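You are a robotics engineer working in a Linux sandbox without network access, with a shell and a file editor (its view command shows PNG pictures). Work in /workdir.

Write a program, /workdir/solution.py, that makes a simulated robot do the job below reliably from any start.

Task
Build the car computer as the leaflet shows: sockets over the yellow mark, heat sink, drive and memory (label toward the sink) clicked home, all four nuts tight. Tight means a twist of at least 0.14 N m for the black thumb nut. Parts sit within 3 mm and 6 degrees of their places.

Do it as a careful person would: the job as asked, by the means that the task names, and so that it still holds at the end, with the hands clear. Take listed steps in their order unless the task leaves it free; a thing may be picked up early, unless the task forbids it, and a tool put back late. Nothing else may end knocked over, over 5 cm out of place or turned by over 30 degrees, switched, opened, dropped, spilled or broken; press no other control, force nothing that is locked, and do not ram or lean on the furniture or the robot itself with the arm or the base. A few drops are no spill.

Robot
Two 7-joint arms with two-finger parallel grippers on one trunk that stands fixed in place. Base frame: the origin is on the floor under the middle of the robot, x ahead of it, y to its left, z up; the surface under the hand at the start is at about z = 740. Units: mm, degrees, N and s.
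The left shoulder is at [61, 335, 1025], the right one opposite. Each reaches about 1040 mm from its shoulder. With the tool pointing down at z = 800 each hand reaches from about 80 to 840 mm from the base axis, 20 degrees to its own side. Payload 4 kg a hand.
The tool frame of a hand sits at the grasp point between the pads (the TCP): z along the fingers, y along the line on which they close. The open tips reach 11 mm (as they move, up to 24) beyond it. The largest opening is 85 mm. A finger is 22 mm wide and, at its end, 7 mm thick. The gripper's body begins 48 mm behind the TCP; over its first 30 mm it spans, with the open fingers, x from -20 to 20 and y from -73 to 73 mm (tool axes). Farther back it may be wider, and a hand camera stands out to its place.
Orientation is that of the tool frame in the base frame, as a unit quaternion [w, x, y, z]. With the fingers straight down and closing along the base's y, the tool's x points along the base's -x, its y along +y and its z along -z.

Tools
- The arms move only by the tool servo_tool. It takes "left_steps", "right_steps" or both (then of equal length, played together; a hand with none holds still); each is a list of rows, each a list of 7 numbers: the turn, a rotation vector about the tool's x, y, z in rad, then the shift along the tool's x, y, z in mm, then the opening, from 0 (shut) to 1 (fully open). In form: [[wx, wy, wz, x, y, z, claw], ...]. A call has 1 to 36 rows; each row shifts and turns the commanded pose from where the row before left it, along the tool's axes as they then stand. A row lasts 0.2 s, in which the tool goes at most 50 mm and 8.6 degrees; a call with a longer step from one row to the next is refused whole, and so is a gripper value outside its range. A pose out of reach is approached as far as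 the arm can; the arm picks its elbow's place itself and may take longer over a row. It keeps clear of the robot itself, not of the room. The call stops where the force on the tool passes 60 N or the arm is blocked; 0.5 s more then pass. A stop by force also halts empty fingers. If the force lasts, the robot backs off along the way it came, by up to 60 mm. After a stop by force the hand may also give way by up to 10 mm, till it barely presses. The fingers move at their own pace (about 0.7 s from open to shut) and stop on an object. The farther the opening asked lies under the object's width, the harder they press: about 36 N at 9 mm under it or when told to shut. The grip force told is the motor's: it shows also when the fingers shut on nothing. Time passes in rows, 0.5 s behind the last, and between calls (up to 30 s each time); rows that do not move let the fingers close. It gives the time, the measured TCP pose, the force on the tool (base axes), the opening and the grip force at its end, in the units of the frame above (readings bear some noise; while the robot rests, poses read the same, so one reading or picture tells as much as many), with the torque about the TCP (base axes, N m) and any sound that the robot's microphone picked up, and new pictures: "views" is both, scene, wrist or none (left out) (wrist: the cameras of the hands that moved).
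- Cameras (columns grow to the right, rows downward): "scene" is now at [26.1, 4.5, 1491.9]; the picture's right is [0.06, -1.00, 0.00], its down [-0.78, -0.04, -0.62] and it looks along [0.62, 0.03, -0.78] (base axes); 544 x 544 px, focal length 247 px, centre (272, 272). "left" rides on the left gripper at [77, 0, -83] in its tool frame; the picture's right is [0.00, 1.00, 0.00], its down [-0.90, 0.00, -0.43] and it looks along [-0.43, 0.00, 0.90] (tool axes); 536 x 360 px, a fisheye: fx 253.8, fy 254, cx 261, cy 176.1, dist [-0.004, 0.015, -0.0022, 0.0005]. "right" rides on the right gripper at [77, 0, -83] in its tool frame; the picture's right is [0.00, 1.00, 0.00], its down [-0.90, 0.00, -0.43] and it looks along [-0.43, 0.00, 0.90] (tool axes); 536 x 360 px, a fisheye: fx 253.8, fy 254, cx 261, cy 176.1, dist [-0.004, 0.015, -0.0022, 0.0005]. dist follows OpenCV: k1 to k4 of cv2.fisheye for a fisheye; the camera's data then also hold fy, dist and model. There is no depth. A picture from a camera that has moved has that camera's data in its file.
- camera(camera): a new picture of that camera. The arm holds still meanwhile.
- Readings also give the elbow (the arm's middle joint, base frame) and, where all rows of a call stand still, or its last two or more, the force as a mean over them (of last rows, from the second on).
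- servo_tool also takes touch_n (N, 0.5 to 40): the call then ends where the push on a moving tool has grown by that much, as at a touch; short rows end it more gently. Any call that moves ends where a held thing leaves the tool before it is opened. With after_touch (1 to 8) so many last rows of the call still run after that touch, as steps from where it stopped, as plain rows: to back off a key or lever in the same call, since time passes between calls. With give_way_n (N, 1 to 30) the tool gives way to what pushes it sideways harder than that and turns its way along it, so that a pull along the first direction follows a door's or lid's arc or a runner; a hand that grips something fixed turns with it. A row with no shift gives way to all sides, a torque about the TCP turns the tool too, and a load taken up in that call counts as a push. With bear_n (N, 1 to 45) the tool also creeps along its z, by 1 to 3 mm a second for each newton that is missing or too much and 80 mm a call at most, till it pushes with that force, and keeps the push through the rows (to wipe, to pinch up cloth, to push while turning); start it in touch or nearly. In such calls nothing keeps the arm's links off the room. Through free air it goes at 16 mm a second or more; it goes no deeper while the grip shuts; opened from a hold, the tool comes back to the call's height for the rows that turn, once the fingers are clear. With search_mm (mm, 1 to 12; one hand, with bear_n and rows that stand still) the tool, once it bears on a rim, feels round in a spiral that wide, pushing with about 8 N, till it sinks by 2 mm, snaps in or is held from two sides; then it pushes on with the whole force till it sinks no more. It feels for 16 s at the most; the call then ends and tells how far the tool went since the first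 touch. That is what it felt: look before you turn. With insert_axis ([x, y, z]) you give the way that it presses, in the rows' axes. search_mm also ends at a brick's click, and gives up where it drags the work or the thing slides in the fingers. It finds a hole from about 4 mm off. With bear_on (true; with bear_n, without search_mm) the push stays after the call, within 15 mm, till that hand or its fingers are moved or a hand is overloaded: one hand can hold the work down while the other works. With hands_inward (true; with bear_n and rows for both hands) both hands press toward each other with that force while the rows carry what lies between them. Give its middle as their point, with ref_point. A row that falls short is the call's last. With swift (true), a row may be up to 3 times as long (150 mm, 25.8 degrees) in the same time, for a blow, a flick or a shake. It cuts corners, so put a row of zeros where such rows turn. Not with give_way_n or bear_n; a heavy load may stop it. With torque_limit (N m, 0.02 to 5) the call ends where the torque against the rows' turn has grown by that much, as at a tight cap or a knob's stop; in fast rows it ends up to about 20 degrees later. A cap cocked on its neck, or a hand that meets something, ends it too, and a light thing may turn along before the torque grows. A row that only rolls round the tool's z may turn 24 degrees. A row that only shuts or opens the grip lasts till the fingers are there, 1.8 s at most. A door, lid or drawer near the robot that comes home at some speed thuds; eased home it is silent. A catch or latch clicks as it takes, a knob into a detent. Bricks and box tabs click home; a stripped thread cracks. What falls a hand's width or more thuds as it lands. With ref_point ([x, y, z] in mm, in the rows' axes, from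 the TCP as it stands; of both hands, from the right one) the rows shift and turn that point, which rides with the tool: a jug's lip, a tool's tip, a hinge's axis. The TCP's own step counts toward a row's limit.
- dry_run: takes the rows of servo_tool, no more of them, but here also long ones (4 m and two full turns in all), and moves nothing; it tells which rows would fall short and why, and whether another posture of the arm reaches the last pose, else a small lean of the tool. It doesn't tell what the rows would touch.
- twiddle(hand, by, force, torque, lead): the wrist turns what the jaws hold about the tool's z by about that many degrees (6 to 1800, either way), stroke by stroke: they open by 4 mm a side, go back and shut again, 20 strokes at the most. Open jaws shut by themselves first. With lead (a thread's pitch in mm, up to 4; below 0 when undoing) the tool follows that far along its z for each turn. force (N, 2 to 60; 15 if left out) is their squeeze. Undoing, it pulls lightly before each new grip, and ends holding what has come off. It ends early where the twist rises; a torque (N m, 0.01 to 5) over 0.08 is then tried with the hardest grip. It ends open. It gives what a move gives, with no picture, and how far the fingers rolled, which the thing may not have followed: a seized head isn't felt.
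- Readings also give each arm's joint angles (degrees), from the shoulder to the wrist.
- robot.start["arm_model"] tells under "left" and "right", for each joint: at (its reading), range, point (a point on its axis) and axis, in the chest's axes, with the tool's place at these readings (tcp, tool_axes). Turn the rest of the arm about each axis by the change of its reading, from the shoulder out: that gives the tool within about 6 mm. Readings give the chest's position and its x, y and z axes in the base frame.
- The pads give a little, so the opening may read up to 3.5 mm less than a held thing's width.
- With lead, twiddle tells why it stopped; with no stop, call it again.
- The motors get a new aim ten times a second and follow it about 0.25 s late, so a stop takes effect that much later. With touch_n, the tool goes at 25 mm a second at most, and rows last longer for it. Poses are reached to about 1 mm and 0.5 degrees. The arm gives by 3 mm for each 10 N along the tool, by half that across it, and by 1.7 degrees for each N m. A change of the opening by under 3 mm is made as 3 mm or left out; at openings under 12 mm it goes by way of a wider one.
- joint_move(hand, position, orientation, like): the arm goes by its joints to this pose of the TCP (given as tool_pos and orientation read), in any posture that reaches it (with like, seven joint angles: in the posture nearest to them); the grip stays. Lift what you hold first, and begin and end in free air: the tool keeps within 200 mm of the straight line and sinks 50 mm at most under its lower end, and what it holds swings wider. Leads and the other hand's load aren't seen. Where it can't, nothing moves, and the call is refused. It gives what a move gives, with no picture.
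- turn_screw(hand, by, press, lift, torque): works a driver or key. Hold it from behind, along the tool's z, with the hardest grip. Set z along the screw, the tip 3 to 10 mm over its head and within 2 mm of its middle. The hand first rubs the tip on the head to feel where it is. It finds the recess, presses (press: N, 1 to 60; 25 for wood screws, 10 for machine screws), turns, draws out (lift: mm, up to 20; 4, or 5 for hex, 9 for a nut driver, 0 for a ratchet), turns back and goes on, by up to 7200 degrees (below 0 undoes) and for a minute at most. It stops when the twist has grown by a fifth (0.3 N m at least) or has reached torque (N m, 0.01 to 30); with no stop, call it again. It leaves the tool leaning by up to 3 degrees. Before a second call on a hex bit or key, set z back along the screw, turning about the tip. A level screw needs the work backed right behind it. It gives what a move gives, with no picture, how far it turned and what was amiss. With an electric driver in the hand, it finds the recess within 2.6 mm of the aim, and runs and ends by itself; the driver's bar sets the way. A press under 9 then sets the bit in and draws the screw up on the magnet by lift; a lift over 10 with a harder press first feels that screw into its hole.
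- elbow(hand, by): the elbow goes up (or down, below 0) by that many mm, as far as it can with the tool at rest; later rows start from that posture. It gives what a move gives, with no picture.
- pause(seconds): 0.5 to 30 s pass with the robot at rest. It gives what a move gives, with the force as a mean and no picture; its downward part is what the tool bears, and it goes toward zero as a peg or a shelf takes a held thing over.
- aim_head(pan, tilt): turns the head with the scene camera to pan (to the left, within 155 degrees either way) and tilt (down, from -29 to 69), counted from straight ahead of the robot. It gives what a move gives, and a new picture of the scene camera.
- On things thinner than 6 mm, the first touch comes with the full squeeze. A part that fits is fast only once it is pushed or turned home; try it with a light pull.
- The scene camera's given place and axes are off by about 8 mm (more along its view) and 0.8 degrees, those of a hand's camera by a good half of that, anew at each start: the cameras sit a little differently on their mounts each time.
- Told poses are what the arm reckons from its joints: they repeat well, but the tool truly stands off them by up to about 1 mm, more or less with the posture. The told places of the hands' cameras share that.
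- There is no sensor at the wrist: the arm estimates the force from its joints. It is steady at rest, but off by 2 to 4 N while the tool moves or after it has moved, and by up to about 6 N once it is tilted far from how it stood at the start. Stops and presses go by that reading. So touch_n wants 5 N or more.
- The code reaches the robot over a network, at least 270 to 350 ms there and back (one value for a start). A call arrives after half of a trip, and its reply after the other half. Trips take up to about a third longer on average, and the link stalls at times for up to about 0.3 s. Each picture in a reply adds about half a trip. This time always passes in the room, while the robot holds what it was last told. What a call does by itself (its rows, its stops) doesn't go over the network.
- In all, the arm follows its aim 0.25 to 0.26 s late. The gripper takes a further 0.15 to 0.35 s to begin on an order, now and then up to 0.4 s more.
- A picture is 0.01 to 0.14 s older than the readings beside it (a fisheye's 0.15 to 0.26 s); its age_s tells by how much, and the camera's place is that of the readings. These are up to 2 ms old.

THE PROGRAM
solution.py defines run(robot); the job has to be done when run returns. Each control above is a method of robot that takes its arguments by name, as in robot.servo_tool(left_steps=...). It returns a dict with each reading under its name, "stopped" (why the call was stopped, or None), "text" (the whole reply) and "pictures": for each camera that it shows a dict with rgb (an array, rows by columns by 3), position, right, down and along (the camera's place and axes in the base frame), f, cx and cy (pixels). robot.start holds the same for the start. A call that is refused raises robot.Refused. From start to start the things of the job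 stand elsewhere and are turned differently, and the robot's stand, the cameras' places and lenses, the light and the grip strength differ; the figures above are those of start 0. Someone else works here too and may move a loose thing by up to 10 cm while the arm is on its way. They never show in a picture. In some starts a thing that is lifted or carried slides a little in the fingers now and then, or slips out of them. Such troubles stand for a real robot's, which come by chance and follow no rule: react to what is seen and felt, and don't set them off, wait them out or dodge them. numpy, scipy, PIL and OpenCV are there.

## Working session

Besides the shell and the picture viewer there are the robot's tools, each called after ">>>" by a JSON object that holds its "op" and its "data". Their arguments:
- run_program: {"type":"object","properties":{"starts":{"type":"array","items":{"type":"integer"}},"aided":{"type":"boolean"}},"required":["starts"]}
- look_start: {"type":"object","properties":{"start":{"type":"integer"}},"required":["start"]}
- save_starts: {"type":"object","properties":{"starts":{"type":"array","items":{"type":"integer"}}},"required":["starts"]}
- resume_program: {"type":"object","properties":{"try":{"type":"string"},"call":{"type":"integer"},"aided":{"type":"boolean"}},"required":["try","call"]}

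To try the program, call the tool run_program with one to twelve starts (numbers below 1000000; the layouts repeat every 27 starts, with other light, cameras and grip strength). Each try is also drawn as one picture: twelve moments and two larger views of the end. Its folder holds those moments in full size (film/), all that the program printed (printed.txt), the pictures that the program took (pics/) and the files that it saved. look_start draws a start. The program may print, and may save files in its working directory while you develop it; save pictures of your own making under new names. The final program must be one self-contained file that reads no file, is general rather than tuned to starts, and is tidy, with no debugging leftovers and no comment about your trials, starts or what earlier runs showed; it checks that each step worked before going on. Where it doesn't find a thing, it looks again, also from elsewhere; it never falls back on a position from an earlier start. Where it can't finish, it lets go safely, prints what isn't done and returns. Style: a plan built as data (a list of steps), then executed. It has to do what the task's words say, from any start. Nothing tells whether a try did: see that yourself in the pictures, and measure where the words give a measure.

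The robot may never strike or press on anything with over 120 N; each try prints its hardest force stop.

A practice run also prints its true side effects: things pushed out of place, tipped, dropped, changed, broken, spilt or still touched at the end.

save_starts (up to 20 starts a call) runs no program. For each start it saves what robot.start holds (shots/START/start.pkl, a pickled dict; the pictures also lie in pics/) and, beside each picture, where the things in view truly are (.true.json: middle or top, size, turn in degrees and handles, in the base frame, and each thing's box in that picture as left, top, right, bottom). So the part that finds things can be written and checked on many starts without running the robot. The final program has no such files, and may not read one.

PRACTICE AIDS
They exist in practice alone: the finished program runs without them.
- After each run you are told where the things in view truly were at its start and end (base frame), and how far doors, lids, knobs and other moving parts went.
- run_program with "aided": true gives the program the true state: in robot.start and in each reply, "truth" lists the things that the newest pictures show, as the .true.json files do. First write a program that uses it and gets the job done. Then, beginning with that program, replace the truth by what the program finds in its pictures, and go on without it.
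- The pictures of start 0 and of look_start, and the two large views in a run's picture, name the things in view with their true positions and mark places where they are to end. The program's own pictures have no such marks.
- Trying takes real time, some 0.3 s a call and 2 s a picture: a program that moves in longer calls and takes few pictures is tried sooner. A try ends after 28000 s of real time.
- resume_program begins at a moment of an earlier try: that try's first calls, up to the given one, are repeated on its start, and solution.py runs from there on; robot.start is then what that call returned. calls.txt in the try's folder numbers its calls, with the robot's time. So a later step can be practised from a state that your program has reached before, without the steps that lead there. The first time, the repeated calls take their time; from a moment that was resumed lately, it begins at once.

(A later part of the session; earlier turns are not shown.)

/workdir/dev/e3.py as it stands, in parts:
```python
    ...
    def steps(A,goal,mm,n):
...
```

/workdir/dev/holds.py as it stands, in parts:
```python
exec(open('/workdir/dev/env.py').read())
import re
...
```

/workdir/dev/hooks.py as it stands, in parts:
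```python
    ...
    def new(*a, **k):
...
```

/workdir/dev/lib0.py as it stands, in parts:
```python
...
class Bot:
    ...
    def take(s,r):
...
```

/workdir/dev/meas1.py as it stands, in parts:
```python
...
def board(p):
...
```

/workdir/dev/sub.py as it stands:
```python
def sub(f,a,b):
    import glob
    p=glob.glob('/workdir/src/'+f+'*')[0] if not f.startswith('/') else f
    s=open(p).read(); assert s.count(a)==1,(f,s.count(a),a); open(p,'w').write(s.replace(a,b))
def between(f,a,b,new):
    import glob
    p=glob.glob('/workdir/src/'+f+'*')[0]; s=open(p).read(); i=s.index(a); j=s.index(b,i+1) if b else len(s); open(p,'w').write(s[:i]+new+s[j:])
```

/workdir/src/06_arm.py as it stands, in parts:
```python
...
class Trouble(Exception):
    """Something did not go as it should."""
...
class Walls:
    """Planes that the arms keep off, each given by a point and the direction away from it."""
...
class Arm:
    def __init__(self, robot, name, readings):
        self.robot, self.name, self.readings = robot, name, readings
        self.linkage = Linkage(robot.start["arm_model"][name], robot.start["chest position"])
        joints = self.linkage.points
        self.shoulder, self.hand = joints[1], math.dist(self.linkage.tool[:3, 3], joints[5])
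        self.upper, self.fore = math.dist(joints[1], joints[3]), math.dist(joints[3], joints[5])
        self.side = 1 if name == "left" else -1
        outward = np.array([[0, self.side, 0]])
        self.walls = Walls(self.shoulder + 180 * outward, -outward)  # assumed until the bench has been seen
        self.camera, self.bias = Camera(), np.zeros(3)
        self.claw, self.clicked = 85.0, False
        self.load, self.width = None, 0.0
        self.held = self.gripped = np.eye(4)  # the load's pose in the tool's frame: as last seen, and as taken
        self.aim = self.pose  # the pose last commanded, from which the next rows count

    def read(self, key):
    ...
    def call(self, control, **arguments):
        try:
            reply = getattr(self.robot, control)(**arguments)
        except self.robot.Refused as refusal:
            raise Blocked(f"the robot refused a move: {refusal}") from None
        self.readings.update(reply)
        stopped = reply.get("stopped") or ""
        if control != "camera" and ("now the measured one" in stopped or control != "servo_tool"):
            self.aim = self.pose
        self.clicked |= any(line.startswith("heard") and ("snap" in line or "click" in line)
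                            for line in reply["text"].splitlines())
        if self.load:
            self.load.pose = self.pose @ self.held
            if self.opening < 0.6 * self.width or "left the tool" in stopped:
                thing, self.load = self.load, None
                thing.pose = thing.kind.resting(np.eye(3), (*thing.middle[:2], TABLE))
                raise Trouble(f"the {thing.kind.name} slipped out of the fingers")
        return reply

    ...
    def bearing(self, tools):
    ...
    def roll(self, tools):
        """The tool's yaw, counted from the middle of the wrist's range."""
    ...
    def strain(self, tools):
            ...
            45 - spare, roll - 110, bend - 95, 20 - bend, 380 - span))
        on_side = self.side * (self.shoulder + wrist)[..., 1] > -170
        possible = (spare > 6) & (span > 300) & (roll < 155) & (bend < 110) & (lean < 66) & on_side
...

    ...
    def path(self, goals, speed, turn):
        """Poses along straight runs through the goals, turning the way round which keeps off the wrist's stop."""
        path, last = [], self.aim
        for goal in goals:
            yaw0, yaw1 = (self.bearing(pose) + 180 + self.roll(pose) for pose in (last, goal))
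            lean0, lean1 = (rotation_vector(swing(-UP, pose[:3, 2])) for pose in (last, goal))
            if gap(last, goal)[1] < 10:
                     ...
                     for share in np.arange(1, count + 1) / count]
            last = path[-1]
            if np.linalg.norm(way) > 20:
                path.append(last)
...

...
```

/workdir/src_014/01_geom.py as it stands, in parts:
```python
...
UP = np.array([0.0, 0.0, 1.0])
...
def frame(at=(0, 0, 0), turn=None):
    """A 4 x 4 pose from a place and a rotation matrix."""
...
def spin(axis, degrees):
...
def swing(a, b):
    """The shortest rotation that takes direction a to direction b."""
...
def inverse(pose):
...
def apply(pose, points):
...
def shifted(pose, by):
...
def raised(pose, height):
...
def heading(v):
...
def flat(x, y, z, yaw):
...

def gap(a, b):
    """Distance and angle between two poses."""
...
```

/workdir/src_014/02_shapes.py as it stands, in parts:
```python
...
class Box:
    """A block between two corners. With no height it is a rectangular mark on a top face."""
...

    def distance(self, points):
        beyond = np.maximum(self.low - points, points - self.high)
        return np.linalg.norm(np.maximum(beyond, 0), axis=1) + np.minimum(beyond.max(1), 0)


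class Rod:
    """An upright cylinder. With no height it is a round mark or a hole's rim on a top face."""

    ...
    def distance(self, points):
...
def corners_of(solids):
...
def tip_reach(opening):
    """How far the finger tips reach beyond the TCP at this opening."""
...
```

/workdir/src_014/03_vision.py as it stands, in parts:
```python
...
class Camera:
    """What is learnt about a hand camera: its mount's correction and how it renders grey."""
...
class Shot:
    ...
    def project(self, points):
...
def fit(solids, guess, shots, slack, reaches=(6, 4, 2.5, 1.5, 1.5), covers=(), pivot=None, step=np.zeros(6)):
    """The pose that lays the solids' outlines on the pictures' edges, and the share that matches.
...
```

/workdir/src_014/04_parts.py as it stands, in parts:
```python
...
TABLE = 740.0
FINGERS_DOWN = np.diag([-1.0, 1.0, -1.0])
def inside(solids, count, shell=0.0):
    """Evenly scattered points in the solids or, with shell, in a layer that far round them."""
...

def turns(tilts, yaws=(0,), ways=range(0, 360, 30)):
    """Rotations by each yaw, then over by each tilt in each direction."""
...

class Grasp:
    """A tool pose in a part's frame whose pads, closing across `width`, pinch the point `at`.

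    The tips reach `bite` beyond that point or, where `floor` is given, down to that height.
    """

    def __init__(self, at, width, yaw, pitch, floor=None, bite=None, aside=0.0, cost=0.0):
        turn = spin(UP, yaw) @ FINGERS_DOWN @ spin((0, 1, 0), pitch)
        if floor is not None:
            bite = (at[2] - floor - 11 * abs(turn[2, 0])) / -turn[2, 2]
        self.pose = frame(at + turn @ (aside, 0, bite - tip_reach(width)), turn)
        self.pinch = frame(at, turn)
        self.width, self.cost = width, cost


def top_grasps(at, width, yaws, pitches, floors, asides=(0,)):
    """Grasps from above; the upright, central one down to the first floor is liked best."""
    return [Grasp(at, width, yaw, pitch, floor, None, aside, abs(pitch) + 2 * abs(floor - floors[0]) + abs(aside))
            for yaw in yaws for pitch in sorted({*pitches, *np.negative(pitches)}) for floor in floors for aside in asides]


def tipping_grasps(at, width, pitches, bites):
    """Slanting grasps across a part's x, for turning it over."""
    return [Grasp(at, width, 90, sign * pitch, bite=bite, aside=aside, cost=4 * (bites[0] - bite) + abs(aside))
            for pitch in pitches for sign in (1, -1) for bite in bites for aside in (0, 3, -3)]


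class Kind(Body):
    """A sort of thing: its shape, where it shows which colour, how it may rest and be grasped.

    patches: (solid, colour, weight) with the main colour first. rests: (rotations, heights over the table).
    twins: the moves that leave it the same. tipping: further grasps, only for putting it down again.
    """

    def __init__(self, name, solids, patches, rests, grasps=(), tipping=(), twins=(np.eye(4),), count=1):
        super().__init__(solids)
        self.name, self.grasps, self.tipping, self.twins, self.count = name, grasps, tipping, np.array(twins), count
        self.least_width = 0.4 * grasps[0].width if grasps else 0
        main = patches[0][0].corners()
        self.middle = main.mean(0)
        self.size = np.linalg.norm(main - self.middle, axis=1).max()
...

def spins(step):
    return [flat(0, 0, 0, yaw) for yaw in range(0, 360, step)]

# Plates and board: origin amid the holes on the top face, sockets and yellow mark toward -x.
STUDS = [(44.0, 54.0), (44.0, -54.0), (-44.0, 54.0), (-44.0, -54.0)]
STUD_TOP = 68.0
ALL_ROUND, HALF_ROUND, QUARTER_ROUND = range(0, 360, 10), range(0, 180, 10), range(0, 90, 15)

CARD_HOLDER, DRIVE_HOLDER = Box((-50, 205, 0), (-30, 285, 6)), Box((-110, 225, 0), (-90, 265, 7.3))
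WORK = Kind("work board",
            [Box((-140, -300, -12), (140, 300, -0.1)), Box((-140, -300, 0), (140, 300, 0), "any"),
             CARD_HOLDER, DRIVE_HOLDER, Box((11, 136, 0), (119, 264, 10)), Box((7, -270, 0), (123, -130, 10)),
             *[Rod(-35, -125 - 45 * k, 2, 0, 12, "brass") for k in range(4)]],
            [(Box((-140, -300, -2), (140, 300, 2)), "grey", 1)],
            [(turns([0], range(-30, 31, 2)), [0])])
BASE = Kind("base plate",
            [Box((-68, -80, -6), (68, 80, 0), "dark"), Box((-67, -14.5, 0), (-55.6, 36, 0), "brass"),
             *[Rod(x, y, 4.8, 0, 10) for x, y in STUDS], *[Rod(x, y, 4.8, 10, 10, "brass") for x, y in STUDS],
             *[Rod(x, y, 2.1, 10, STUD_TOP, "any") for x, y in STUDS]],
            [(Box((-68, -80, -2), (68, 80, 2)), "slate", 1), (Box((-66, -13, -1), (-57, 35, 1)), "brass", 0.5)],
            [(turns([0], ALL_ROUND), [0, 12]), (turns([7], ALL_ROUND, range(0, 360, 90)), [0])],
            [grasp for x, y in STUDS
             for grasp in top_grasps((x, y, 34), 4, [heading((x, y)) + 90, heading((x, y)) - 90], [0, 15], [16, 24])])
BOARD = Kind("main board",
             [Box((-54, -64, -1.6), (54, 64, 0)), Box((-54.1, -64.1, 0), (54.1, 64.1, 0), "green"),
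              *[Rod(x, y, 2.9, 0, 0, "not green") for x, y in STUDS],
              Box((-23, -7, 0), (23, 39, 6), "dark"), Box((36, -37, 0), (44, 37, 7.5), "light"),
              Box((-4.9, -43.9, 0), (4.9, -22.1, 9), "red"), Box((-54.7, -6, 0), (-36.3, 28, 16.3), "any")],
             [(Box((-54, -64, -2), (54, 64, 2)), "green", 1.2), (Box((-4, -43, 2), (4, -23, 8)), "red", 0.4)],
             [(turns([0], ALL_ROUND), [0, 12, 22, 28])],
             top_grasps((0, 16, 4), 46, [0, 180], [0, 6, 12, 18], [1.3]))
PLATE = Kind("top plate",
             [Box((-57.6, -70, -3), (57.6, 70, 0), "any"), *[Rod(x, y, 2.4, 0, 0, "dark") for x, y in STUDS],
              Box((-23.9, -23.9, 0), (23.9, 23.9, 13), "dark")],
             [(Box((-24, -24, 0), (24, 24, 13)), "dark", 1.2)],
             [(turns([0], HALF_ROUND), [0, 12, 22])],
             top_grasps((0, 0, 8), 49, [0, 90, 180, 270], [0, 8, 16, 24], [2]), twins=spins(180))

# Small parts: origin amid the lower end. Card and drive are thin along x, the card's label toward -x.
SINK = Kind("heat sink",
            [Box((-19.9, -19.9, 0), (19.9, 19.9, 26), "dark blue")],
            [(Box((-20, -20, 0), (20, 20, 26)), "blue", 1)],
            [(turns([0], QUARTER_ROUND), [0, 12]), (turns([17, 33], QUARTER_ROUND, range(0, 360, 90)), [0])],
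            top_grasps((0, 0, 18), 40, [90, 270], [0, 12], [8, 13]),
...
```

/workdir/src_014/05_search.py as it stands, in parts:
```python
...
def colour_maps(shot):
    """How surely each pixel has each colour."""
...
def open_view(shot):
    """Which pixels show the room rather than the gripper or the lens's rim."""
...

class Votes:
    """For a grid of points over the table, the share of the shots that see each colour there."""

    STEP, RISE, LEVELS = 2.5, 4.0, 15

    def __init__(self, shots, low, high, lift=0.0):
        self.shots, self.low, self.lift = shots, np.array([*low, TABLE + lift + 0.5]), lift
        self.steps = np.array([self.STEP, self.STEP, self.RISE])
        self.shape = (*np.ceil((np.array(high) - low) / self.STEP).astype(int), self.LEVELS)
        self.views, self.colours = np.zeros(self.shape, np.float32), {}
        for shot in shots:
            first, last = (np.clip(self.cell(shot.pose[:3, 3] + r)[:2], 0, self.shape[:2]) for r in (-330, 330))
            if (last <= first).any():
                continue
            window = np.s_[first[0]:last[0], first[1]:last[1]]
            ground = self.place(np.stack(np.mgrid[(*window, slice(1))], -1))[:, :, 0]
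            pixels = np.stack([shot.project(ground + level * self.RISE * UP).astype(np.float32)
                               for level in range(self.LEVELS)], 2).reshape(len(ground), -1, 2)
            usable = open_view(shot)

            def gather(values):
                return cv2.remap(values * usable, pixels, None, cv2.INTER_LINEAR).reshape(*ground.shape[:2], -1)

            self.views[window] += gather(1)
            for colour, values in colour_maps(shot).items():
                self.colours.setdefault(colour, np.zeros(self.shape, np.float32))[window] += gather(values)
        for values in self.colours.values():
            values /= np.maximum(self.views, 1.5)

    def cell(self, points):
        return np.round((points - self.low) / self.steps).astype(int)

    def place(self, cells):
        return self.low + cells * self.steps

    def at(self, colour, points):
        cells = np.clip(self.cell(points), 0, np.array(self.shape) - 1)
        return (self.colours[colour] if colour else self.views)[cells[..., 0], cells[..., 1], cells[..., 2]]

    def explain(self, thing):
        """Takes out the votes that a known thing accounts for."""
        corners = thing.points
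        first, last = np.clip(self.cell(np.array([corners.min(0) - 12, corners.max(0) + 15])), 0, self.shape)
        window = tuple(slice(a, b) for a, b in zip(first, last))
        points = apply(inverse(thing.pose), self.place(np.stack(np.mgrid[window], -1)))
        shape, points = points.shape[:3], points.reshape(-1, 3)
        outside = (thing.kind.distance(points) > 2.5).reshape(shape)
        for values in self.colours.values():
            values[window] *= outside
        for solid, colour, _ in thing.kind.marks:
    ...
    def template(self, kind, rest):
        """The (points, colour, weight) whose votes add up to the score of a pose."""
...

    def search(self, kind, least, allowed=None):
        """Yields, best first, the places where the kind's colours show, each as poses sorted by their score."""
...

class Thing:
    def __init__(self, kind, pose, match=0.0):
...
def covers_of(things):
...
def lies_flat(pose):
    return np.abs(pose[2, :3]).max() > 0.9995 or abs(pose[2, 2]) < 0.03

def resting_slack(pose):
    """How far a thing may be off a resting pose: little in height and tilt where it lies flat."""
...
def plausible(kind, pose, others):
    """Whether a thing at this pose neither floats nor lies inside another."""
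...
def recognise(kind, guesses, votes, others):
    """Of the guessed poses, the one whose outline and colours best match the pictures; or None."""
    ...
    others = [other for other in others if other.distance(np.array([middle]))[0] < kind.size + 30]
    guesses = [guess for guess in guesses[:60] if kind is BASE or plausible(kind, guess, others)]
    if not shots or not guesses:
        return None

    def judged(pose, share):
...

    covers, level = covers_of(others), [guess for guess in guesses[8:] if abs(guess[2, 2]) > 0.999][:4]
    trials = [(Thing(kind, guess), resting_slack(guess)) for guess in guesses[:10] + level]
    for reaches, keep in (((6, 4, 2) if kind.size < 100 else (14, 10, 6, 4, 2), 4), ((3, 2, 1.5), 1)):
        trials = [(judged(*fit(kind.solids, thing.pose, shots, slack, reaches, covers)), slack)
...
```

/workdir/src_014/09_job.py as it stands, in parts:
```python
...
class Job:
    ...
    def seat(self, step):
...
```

```bash
cd /workdir; cat > /tmp/ed.py <<'E'
import sys; sys.path.insert(0,'/workdir/dev')
from sub import *
sub('01','''def gap(a, b):''','''def levelled(pose):
    return frame(pose[:3, 3], swing(pose[:3, 2], UP) @ pose[:3, :3])


def gap(a, b):''')
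between('04','def turns(','class Grasp','''def turns(tilts, yaws=(0,), ways=(0, 90, 180, 270)):
    """Rotations by each yaw, then over by each tilt about the level axis at each heading."""
    return [spin(spin(UP, way)[:, 0], tilt) @ spin(UP, yaw)
            for tilt in tilts for way in (ways if tilt % 180 else (0,)) for yaw in yaws]


def spun(rotations, step, tilts=(0,), span=360):
    """The rotations, tipped to four sides by each tilt, then turned about the vertical in steps."""
    return [spin(UP, yaw) @ tip @ turn for turn in rotations for tip in turns(tilts) for yaw in range(0, span, step)]


def rolled(*tilts):
    return turns(tilts, ways=[0])


''')
between('04','class Grasp','def spins','''class Grasp:
    """A tool pose in a part's frame whose pads, closing across `width`, pinch the point `at`.

    The tips reach `bite` beyond that point or, where `floor` is given, down to that height.
    `dip` is how much lower the hand is sent so that the tips surely touch the ground.
    """

    def __init__(self, at, width, yaw, pitch, floor=None, bite=None, aside=0.0, cost=0.0, dip=0.0):
        turn = spin(UP, yaw) @ FINGERS_DOWN @ spin((0, 1, 0), pitch)
        if floor is not None:
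            bite = (at[2] - floor - 11 * abs(turn[2, 0])) / -turn[2, 2]
        self.pose = frame(at + turn @ (aside, 0, bite - tip_reach(width)), turn)
        self.pinch = frame(at, turn)
        self.width, self.cost, self.dip = width, cost, dip


def top_grasps(at, width, yaws, pitches, floors, asides=(0,)):
    """Grasps from above; the upright, central one down to the first floor is liked best."""
    return [Grasp(at, width, yaw, pitch, floor, None, aside, abs(pitch) + 2 * abs(floor - floors[0]) + abs(aside))
            for yaw in yaws for pitch in sorted({*pitches, *np.negative(pitches)})
            for floor in floors for aside in asides]


def tipping_grasps(at, width, pitches, bites, yaws=(90,)):
    """Slanting grasps across a part's x, for turning it over."""
    return [Grasp(at, width, yaw, sign * pitch, bite=bite, aside=aside, cost=4 * (bites[0] - bite) + abs(aside))
            for yaw in yaws for pitch in pitches for sign in (1, -1) for bite in bites for aside in (0, 3, -3)]


def edge_grasps(thickness, width, height, dip):
    """Grasps across y for a part that lies on its face: one corner of each pad reaches down to the ground."""
    return [Grasp((sign * facing * (0.4 - thickness / 2), 0, height), width, 90 - 90 * facing, sign * pitch,
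                  bite=0, aside=11 * -sign, cost=5, dip=dip)
            for facing in (1, -1) for sign in (1, -1) for pitch in (28, 36, 45, 54, 62, 89)]


# Where a part goes: the kind of thing it goes on, its pose there, and how far above that it starts to go in.
Seat = namedtuple("Seat", "on pose entry")


class Kind(Body):
    """A sort of thing: its shape, where it shows which colour, how it may rest and be grasped.

    patches: (solid, colour, weight) with the main colour first. twins: the moves that leave it the same.
    rests: the rotations it usually has; tumbles: further ones after a fall; sides: those it may be laid down in.
    tipping: further grasps, only for putting it down again. holder: the only seat in which it stands upright.
    """

    def __init__(self, name, solids, patches, rests, tumbles=(), sides=(), grasps=(), tipping=(),
                 twins=(np.eye(4),), count=1, holder=None):
        super().__init__(solids)
        self.name, self.count, self.twins, self.holder = name, count, np.array(twins), holder
        self.grasps, self.tipping, self.sides = grasps, tipping, sides
        main = patches[0][0].corners()
        self.middle = main.mean(0)
        self.size = np.linalg.norm(main - self.middle, axis=1).max()
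        self.marks = patches[1:]
        self.patches = [(inside([solid], 48), colour, weight) for solid, colour, weight in patches]
        self.shell = inside([patches[0][0]], 2000, 3 + self.size / 60)
        self.feet = np.r_[corners_of(solids[:2]), self.patches[0][0]]
        self.rests = [self.resting(turn, np.array([0, 0, -holder.entry if holder else 0])) for turn in rests]
        self.tumbles = [self.resting(turn, np.zeros(3)) for turn in tumbles]

    def resting(self, turn, spot):
        """The pose with this rotation whose middle is over the spot and whose lowest point is at its height."""
        return frame(spot - np.r_[(turn @ self.middle)[:2], (self.points @ turn[2]).min()], turn)


''')
between('04','# Plates and board',None,'''# Plates and board: origin amid the holes on the top face, sockets and yellow mark toward -x.
STUDS = [(44.0, 54.0), (44.0, -54.0), (-44.0, 54.0), (-44.0, -54.0)]
ALL_ROUND, UPRIGHT, ON_FACES = range(0, 360, 10), rolled(0), turns([90], ways=[90, 270])
ON_SIDES = turns([90], (0, 180), [0])

WORK = Kind("work board",
            [Box((-140, -300, -12), (140, 300, -0.1)), Box((-140, -300, 0), (140, 300, 0), "any"),
             Box((-50, 205, 0), (-30, 285, 6)), Box((-110, 225, 0), (-90, 265, 7.3)),
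             Box((11, 136, 0), (119, 264, 10)), Box((7, -270, 0), (123, -130, 10)),
             *[Rod(-35, -125 - 45 * k, 2, 0, 12, "brass") for k in range(4)]],
            [(Box((-140, -300, -2), (140, 300, 2)), "grey", 1)],
            turns([0], range(-30, 31, 2)))
BASE = Kind("base plate",
            [Box((-68, -80, -6), (68, 80, 0), "dark"), Box((-67, -14.5, 0), (-55.6, 36, 0), "brass"),
             *[Rod(x, y, 4.8, 0, 10) for x, y in STUDS], *[Rod(x, y, 4.8, 10, 10, "brass") for x, y in STUDS],
             *[Rod(x, y, 2.1, 10, 68, "any") for x, y in STUDS]],
            [(Box((-68, -80, -2), (68, 80, 2)), "slate", 1), (Box((-66, -13, -1), (-57, 35, 1)), "brass", 0.5)],
            turns([0, 7], ALL_ROUND),
            grasps=[grasp for x, y in STUDS for yaw in (90, -90)
                    for grasp in top_grasps((x, y, 34), 4, [heading((x, y)) + yaw], [0, 15], [16, 24])])
BOARD = Kind("main board",
             [Box((-54, -64, -1.6), (54, 64, 0)), Box((-54.1, -64.1, 0), (54.1, 64.1, 0), "green"),
              *[Rod(x, y, 2.9, 0, 0, "not green") for x, y in STUDS],
              Box((-23, -7, 0), (23, 39, 6), "dark"), Box((36, -37, 0), (44, 37, 7.5), "light"),
              Box((-4.9, -43.9, 0), (4.9, -22.1, 9), "red"), Box((-54.7, -6, 0), (-36.3, 28, 16.3), "any")],
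             [(Box((-54, -64, -2), (54, 64, 2)), "green", 1.2), (Box((-4, -43, 2), (4, -23, 8)), "red", 0.4)],
             spun(UPRIGHT, 10), spun(UPRIGHT, 10, [8, 20, 35]),
             grasps=top_grasps((0, 16, 4), 46, [0, 180], [0, 6, 12, 18], [1.3]))
PLATE = Kind("top plate",
             [Box((-57.6, -70, -3), (57.6, 70, 0), "any"), Box((-23.9, -23.9, 0), (23.9, 23.9, 13), "dark"),
              *[Rod(x, y, 2.4, 0, 0, "dark") for x, y in STUDS]],
             [(Box((-24, -24, 0), (24, 24, 13)), "dark", 1.2)],
             spun(UPRIGHT, 10, span=180), spun(UPRIGHT, 10, [8, 20, 35], 180),
             grasps=top_grasps((0, 0, 8), 49, [0, 90, 180, 270], [0, 8, 16, 24], [2]), twins=spins(180))

# Small parts: origin amid the lower end. Card and drive are thin along x, the card's label toward -x.
SINK = Kind("heat sink",
            [Box((-19.9, -19.9, 0), (19.9, 19.9, 26), "dark blue")],
            [(Box((-20, -20, 0), (20, 20, 26)), "blue", 1)],
            turns([0, 17, 33], range(0, 90, 15)), spun(rolled(90), 15, [0, 17], 180), ON_SIDES,
            top_grasps((0, 0, 18), 40, [90, 270], [0, 12], [8, 13]),
            [*tipping_grasps((0, 0, 17), 40, [15, 30, 45, 60], [7, 3]),
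             *tipping_grasps((0, 0, 9), 40, [120, 135, 150], [7, 3])], spins(90))
CARD = Kind("memory card",
            [Box((-0.5, -33.8, 0), (0.5, 33.8, 30), "dark blue"), Box((-1.6, -31, 8), (1.6, 31, 26)),
             Box((-1.9, -23.1, 11.2), (-1.62, 23.1, 24.2), "light")],
            [(Box((-1.5, -34, 6), (1.5, 34, 30)), "dark", 1.5)],
            spun(UPRIGHT, 10), spun(ON_FACES, 10, [0, 17]), ON_FACES,
            top_grasps((0, 0, 23), 3, [90, 270], [0, 12], [18]), edge_grasps(3.2, 67.6, 22, 1.5),
            holder=Seat(WORK, frame((-40, 245, 1)), 5))
DRIVE = Kind("flash drive",
             [Box((-3.8, -12.2, 7), (3.8, 12.2, 35), "red"), Box((-2.2, -6, 0), (2.2, 6, 7)),
              *[Box((x, -10, 14.2), (x + 0.28, 10, 30.2), "light") for x in (-4.1, 3.82)]],
             [(Box((-4, -12, 7), (4, 12, 35)), "red", 1.3)],
             turns([0], range(-90, 90, 10)), spun(ON_FACES[:1], 12, [0, 20]) + spun(rolled(90), 12), ON_FACES,
             top_grasps((0, 0, 27), 8, [90, 270], [0, 12], [19]),
             edge_grasps(7.6, 24.4, 22, 0) + tipping_grasps((0, 0, 26), 8, [30, 45, 60], [4, 0], (90, 270)),
             holder=Seat(WORK, frame((-100, 245, 1)), 6.3))
SPACER = Kind("spacer",
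              [Rod(0, 0, 5.9, 0, 45, "brass"), Rod(0, 0, 2.6, 45, 45, "dark")],
              [(Rod(0, 0, 5, 0, 45), "brass", 1)],
              UPRIGHT + spun(rolled(90), 12, span=180) + spun(rolled(72), 30), spun(rolled(80, 55), 20), ON_SIDES,
              top_grasps((0, 0, 36), 12, [90], [0, 15], [27, 33], [0, 4, -4]),
              tipping_grasps((0, 0, 35), 12, [30, 45, 60, 75, 90], [4, 2, 1, 0, -1]),
              [twin @ flip for twin in spins(15) for flip in (np.eye(4), frame((0, 0, 45), spin((1, 0, 0), 180)))], 4)
NUT = Kind("thumb nut",
           [Rod(0, 0, 10.8, 4.5, 15, "dark"), Rod(0, 0, 5.9, 0, 4.5, "brass"), Rod(0, 0, 2.6, 15, 15, "dark")],
           [(Rod(0, 0, 10.5, 4.5, 15), "dark", 1), (Rod(0, 0, 5.5, 0, 4), "brass", 0.2)],
           rolled(0, 180) + spun(rolled(90), 30) + spun(rolled(40, 140), 45), spun(rolled(20, 65, 115, 160), 45),
           ON_SIDES, top_grasps((0, 0, 10), 22, [90], [0], [4, 7], [0, 4, -4]),
           [*tipping_grasps((0, 0, 10), 22, range(15, 91, 15), [6, 4, 3, 2, 1]),
            *tipping_grasps((0, 0, 6.5), 22, range(105, 180, 15), [6, 4, 3, 2, 1])], spins(10), 4)


''')
between('05','class Votes','    def cell(','''class Votes:
    """For a grid of points over the table, the share of the shots that see each colour there.

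    `floor` holds, for each column of the grid, the top of what is known to lie there.
    """

    STEP, RISE = 2.5, 4.0

    def __init__(self, shots, low, high, top):
        self.shots, self.low = shots, np.array([*low, TABLE + 0.5])
        self.steps = np.array([self.STEP, self.STEP, self.RISE])
        self.shape = tuple(np.ceil((np.array([*high, top]) - self.low) / self.steps).astype(int))
        self.floor = np.full(self.shape[:2], TABLE, np.float32)
        views, self.colours = np.zeros(self.shape, np.float32), {}
        for shot in shots:
            first, last = (np.clip(self.cell(shot.pose[:3, 3] + r)[:2], 0, self.shape[:2]) for r in (-330, 330))
            if (last <= first).any():
                continue
            window = np.s_[first[0]:last[0], first[1]:last[1]]
            ground = self.place(np.stack(np.mgrid[(*window, slice(1))], -1))[:, :, 0]
            pixels = np.stack([shot.project(ground + level * self.RISE * UP).astype(np.float32)
                               for level in range(self.shape[2])], 2).reshape(len(ground), -1, 2)
            usable = open_view(shot)

            def gather(values):
                return cv2.remap(values * usable, pixels, None, cv2.INTER_LINEAR).reshape(*ground.shape[:2], -1)

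            views[window] += gather(1)
            for colour, values in colour_maps(shot).items():
                self.colours.setdefault(colour, np.zeros(self.shape, np.float32))[window] += gather(values)
        for values in self.colours.values():
            values /= np.maximum(views, 1.5)

''')
between('05','    def at(self','        corners = thing.points','''    def at(self, colour, points):
        cells = np.clip(self.cell(points), 0, np.array(self.shape) - 1)
        return self.colours[colour][cells[..., 0], cells[..., 1], cells[..., 2]]

    def explain(self, thing):
        """Builds a known thing into the floor and takes out the votes that it accounts for."""
        for solid in thing.kind.solids:
            corners = apply(thing.pose, solid.corners())
            outline = cv2.convexHull(self.cell(corners)[:, 1::-1].astype(np.int32))
            top = np.sort(corners[:, 2])[len(corners) // 2]
            self.floor = np.maximum(self.floor, cv2.fillConvexPoly(np.zeros_like(self.floor), outline, top))
        if thing.kind is WORK:
            return
''')
between('05','    def search(','class Thing','''    def search(self, kind, rests, least, allowed=None):
        """Yields, best first, the places where the kind's colours show, each as poses sorted by their score."""
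        stride, pad, levels = 1 + int(kind.size / 70), int(max(kind.size, 100) / self.STEP) + 10, self.shape[2]
        above = np.minimum((self.floor[..., None] - TABLE) / self.RISE + np.arange(5), levels - 1).astype(int)
        density = np.take_along_axis(self.colours[kind.patches[0][1]], above, 2).max(2)
        cells = stride * np.argwhere(cv2.blur(density, (int(kind.size / 3),) * 2)[::stride, ::stride] > 0.25)
        if allowed:
            cells = cells[allowed(self.low[:2] + self.STEP * cells)]
        if not len(cells):
            return
        floor = np.pad(cv2.erode(self.floor, np.ones((5, 5))), pad, constant_values=TABLE)
        padded = {colour: np.pad(self.colours[colour], ((pad, pad), (pad, pad), (0, 0)))
                  for _, colour, _ in kind.patches}
        origins = (cells + pad) @ (floor.shape[1], 1)

        def columns(points):
            return origins + (np.round(points[:, :2] / self.STEP).astype(int) @ (floor.shape[1], 1))[:, None]

        scores, heights = np.zeros((2, len(rests), len(cells)), np.float32)
        for score, height, rest in zip(scores, heights, rests):
            feet = apply(rest, kind.feet).astype(np.float32)
            height += (floor.take(columns(feet)) - feet[:, 2:]).max(0) + feet[:, 2].min()
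            for points, colour, weight in self.template(kind, rest):
                level = np.clip((height + (points[:, 2:] - self.low[2])) / self.RISE + 0.5, 0, levels - 1)
                score += weight * padded[colour].take(columns(points) * levels + level.astype(int)).mean(0)
        places = self.low[:2] + self.STEP * cells
        while scores.max() > least:
            away = np.linalg.norm(places - places[scores.max(0).argmax()], axis=1)
            near = np.flatnonzero(away < 8 + kind.size / 10)
            best = near[scores[:, near].argmax(1)]
            order = np.argsort(-scores[np.arange(len(best)), best])
            yield [shifted(rests[k], np.r_[places[best[k]], heights[k, best[k]]]) for k in order]
            scores[:, away < 0.8 * kind.size + 5] = 0


''')
sub('05','''    return np.abs(pose[2, :3]).max() > 0.9995 or abs(pose[2, 2]) < 0.03''','''    return np.abs(pose[2, :3]).max() > 0.9993''')
sub('05','''    guesses = [guess for guess in guesses[:60] if kind is BASE or plausible(kind, guess, others)]
    if not shots or not guesses:
        return None
''','''    classes = [list(itertools.islice((guess for guess in guesses if lies_flat(guess) == level
                                      and (kind is BASE or plausible(kind, guess, others))), 7))
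               for level in (True, False)]
    if not shots or not any(classes):
        return None
''')
sub('05','''    covers, level = covers_of(others), [guess for guess in guesses[8:] if abs(guess[2, 2]) > 0.999][:4]
    trials = [(Thing(kind, guess), resting_slack(guess)) for guess in guesses[:10] + level]
''','''    covers = covers_of(others)
    trials = [(Thing(kind, guess), resting_slack(guess)) for guess in classes[0] + classes[1]]
''')
sub('06','''        path, last = [], self.aim
        for goal in goals:
            yaw0, yaw1 = (self.bearing(pose) + 180 + self.roll(pose) for pose in (last, goal))
''','''        path, last, roll = [], self.aim, self.roll(self.aim)
        if abs(roll) > 140 and roll * self.read("joint angles")[6] > 0:  # it has gone past the half turn
            roll -= math.copysign(360, roll)
        yaw0 = self.bearing(last) + 180 + roll
        for goal in goals:
            yaw1 = self.bearing(goal) + 180 + self.roll(goal)
''')
sub('06','''            last = path[-1]
''','''            last, yaw0 = path[-1], yaw1
''')
sub('06','''        self.camera, self.bias = Camera(), np.zeros(3)
''','''        self.shunned = []  # tool poses that have led to trouble
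        self.camera, self.bias = Camera(), np.zeros(3)
''')
sub('06','''        on_side = self.side''','''        for pose in self.shunned:
            cost = cost + 25 * (np.abs(tools - pose)[..., :3, :] < (0.35, 0.35, 0.35, 45)).all((-1, -2))
        on_side = self.side''')
sub('06','''                thing.pose = thing.kind.resting(np.eye(3), (*thing.middle[:2], TABLE))
''','''                thing.lose()
''')
sub('05','''    def distance(self, points):
        return self.kind.distance(apply(inverse(self.pose), points))
''','''    def distance(self, points):
        return self.kind.distance(apply(inverse(self.pose), points))

    def lose(self):
        """Notes that it has fallen: it is to be looked for round the place under it."""
        self.pose, self.match = self.kind.resting(np.eye(3), np.r_[self.middle[:2], TABLE]), 0.0
''')
E
python3 /tmp/ed.py
cat > src/07_bench.py <<'E'
# ---------------------------------------------------------------- the bench

KINDS = (WORK, BASE, BOARD, SINK, PLATE, DRIVE, CARD, SPACER, NUT)
SURVEY_AREA = ((230, -560), (900, 500))


class Bench:
    """What is known to be on the table."""

    def __init__(self):
        self.things, self.cloth = [], np.zeros((0, 3))
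        self.upset = set()  # kinds that have given trouble, and may lie anyhow

    def loose(self, kind):
        return [thing for thing in self.things if thing.kind is kind and not thing.fitted]

    def the(self, kind):
        for thing in self.things:
            if thing.kind is kind:
                return thing
        raise Trouble(f"the {kind.name} is not to be seen")

    def others(self, *things):
        return [thing for thing in self.things if thing not in things]

    def place(self, seat):
        return levelled(self.the(seat.on).pose @ seat.pose)

    def update(self, thing, pose):
        """Notes a new pose; a fitted thing takes the whole assembly along."""
        change = pose @ inverse(thing.pose)
        for other in self.things:
            if other is thing or (thing.fitted and other.fitted):
                other.pose = change @ other.pose

    def count_in(self, kind, seat):
        """Notes that a part has become one with the assembly."""
        part = Thing(kind, self.the(seat.on).pose @ seat.pose, 1.0)
        part.fitted = True
        same = [thing for thing in self.loose(kind)
                if kind.count == 1 or math.dist(thing.middle[:2], part.middle[:2]) < 10]
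        self.things = [*self.others(*same), part]

    def walls(self):
        """The wall to the right of the work board, and the leaflet that leans behind it."""
        work = self.the(WORK).pose
        return Walls(apply(work, [(0, -540, 0), (180, 0, -12)]), [work[:3, 1], work[:3, :3] @ (-0.91, 0, 0.42)])

    def within_field(self, places):
        """Which places lie on the table, short of the leaflet behind the work board."""
        if not self.loose(WORK):
            return np.ones(len(places), bool)
        x = apply(inverse(self.the(WORK).pose), np.c_[places, np.zeros(len(places))])[:, 0]
        return (x > -400) & (x < 160)

    def votes(self, shots, low, high):
        return Votes(shots, low, high, 48 + max([TABLE + 12, *(t.middle[2] for t in self.things if t.fitted)]))

    def find(self, kind, votes, others, least):
        """The things of one kind that the votes and pictures show, besides the others."""
        wanted = kind.count - sum(thing.fitted or kind.count == 1 for thing in others if thing.kind is kind)
        rests = kind.rests + kind.tumbles * (kind in self.upset)
        places = itertools.islice(votes.search(kind, rests, 0.3, self.within_field), wanted + 2 * (kind.size < 45))
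        found = [recognise(kind, guesses, votes, others) for guesses in places] if wanted else []
        kept = []
        for thing in sorted(filter(None, found), key=lambda thing: -thing.match):
            if thing.match > least and all(math.dist(thing.middle, other.middle) > 9 for other in kept):
                kept.append(thing)
        for thing in kept[:wanted]:
            if kind is WORK:
                thing.pose = flat(*thing.pose[:2, 3], TABLE + 12, heading(thing.pose[:3, 0]))
            votes.explain(thing)
        return kept[:wanted]

    def take_stock(self, shots, kinds=KINDS, known=()):
        """Forgets the loose things, but for the known ones, and finds them afresh in pictures of the whole table."""
        votes = self.votes(shots, *SURVEY_AREA)
        self.things = [thing for thing in self.things if thing.fitted or thing in known]
        for kind in kinds:
            for thing in self.things:
                if thing.kind is kind or (thing.fitted and kind is BASE):
                    votes.explain(thing)
            self.things += self.find(kind, votes, self.things, 0.35 if kind is WORK else 0.55)
        places = votes.place(np.argwhere(votes.colours["green"][::2, ::2, :15:2] > 0.6) * 2)
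        self.cloth = places[np.abs(places[:, 1] - self.the(WORK).pose[1, 3]) > 320]

    def refresh(self, shots, centre, radius, sought):
        """Looks over close pictures for the sought kind and the small parts; gives the sought things it saw."""
        votes, seen = self.votes(shots, centre[:2] - radius - sought.size, centre[:2] + radius + sought.size), []
        kinds = [kind for kind in KINDS if kind is sought or kind in (SINK, SPACER, NUT)]
        doubted = [thing for kind in kinds for thing in self.loose(kind)
                   if np.abs(thing.middle - centre)[:2].max() < radius + sought.size]
        for thing in self.others(*doubted):
            votes.explain(thing)
        for kind in kinds:
            old = [thing for thing in self.loose(kind) if thing in doubted or kind.count == 1]
            found = self.find(kind, votes, self.others(*old, *doubted), 0.8)
            for thing in old:
                replaced = any(kind.count == 1 or math.dist(thing.middle, new.middle) < 12 for new in found)
                if replaced or (kind is sought and math.dist(thing.middle, centre) < 12):
                    self.things.remove(thing)
            self.things += found
            seen += found if kind is sought else []
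        return seen

    def find_again(self, shots):
        """Finds the assembly by its topmost plate after it has been shifted; tells whether it did."""
        top = max((thing for thing in self.things if thing.fitted and thing.kind in (BASE, BOARD, PLATE)),
                  key=lambda thing: thing.pose[2, 3])
        votes = self.votes(shots, top.middle[:2] - 220, top.middle[:2] + 220)
        votes.floor[:] = top.points[:, 2].min()
        covers = [thing for thing in self.things if thing.fitted and thing is not top]
        for guess in next(votes.search(top.kind, list(filter(lies_flat, top.kind.rests)), 0.1), [])[:12]:
            guess = min(guess @ top.kind.twins, key=lambda pose: gap(pose, top.pose)[1])
            moved = [(thing.kind.solids, guess @ inverse(top.pose) @ thing.pose) for thing in covers]
            pose, share = fit(top.kind.solids, guess, shots, (4, 4, 1, 0.3, 0.3, 8), (12, 8, 5, 3, 2, 1.5), moved)
            if share > 0.5:
                self.update(top, pose)
                return True
        return False

    def height_in(self, kind, seat, shots):
        """How far above this seat the pictures show such a part, square over it; None if they show none."""
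        place = self.place(seat)
        middle = apply(place, kind.middle)
        covers = covers_of(thing for thing in self.things if thing.fitted)
        pose, share = max((fit(kind.solids, raised(place, height), shots, (0.4, 0.4, 1, 0.7, 0.7, 0.7),
                               (3, 2, 1.5), covers) for height in (0, 3.5)), key=lambda trial: trial[1])
        votes = Votes(shots, middle[:2] - kind.size - 15, middle[:2] + kind.size + 15, middle[2] + 40)
        offset = apply(pose, kind.middle) - middle
        self.last = share, votes.score(kind, pose), offset, gap(pose, place)[1]
        if share > 0.35 and votes.score(kind, pose) > 0.25 and np.hypot(*offset[:2]) < 2.8 and gap(pose, place)[1] < 5.5:
            return offset[2]
        return None

E
sed -n '/^    def room(/,$p' src_014/07_bench.py >> src/07_bench.py
```

```text
(no output)
```

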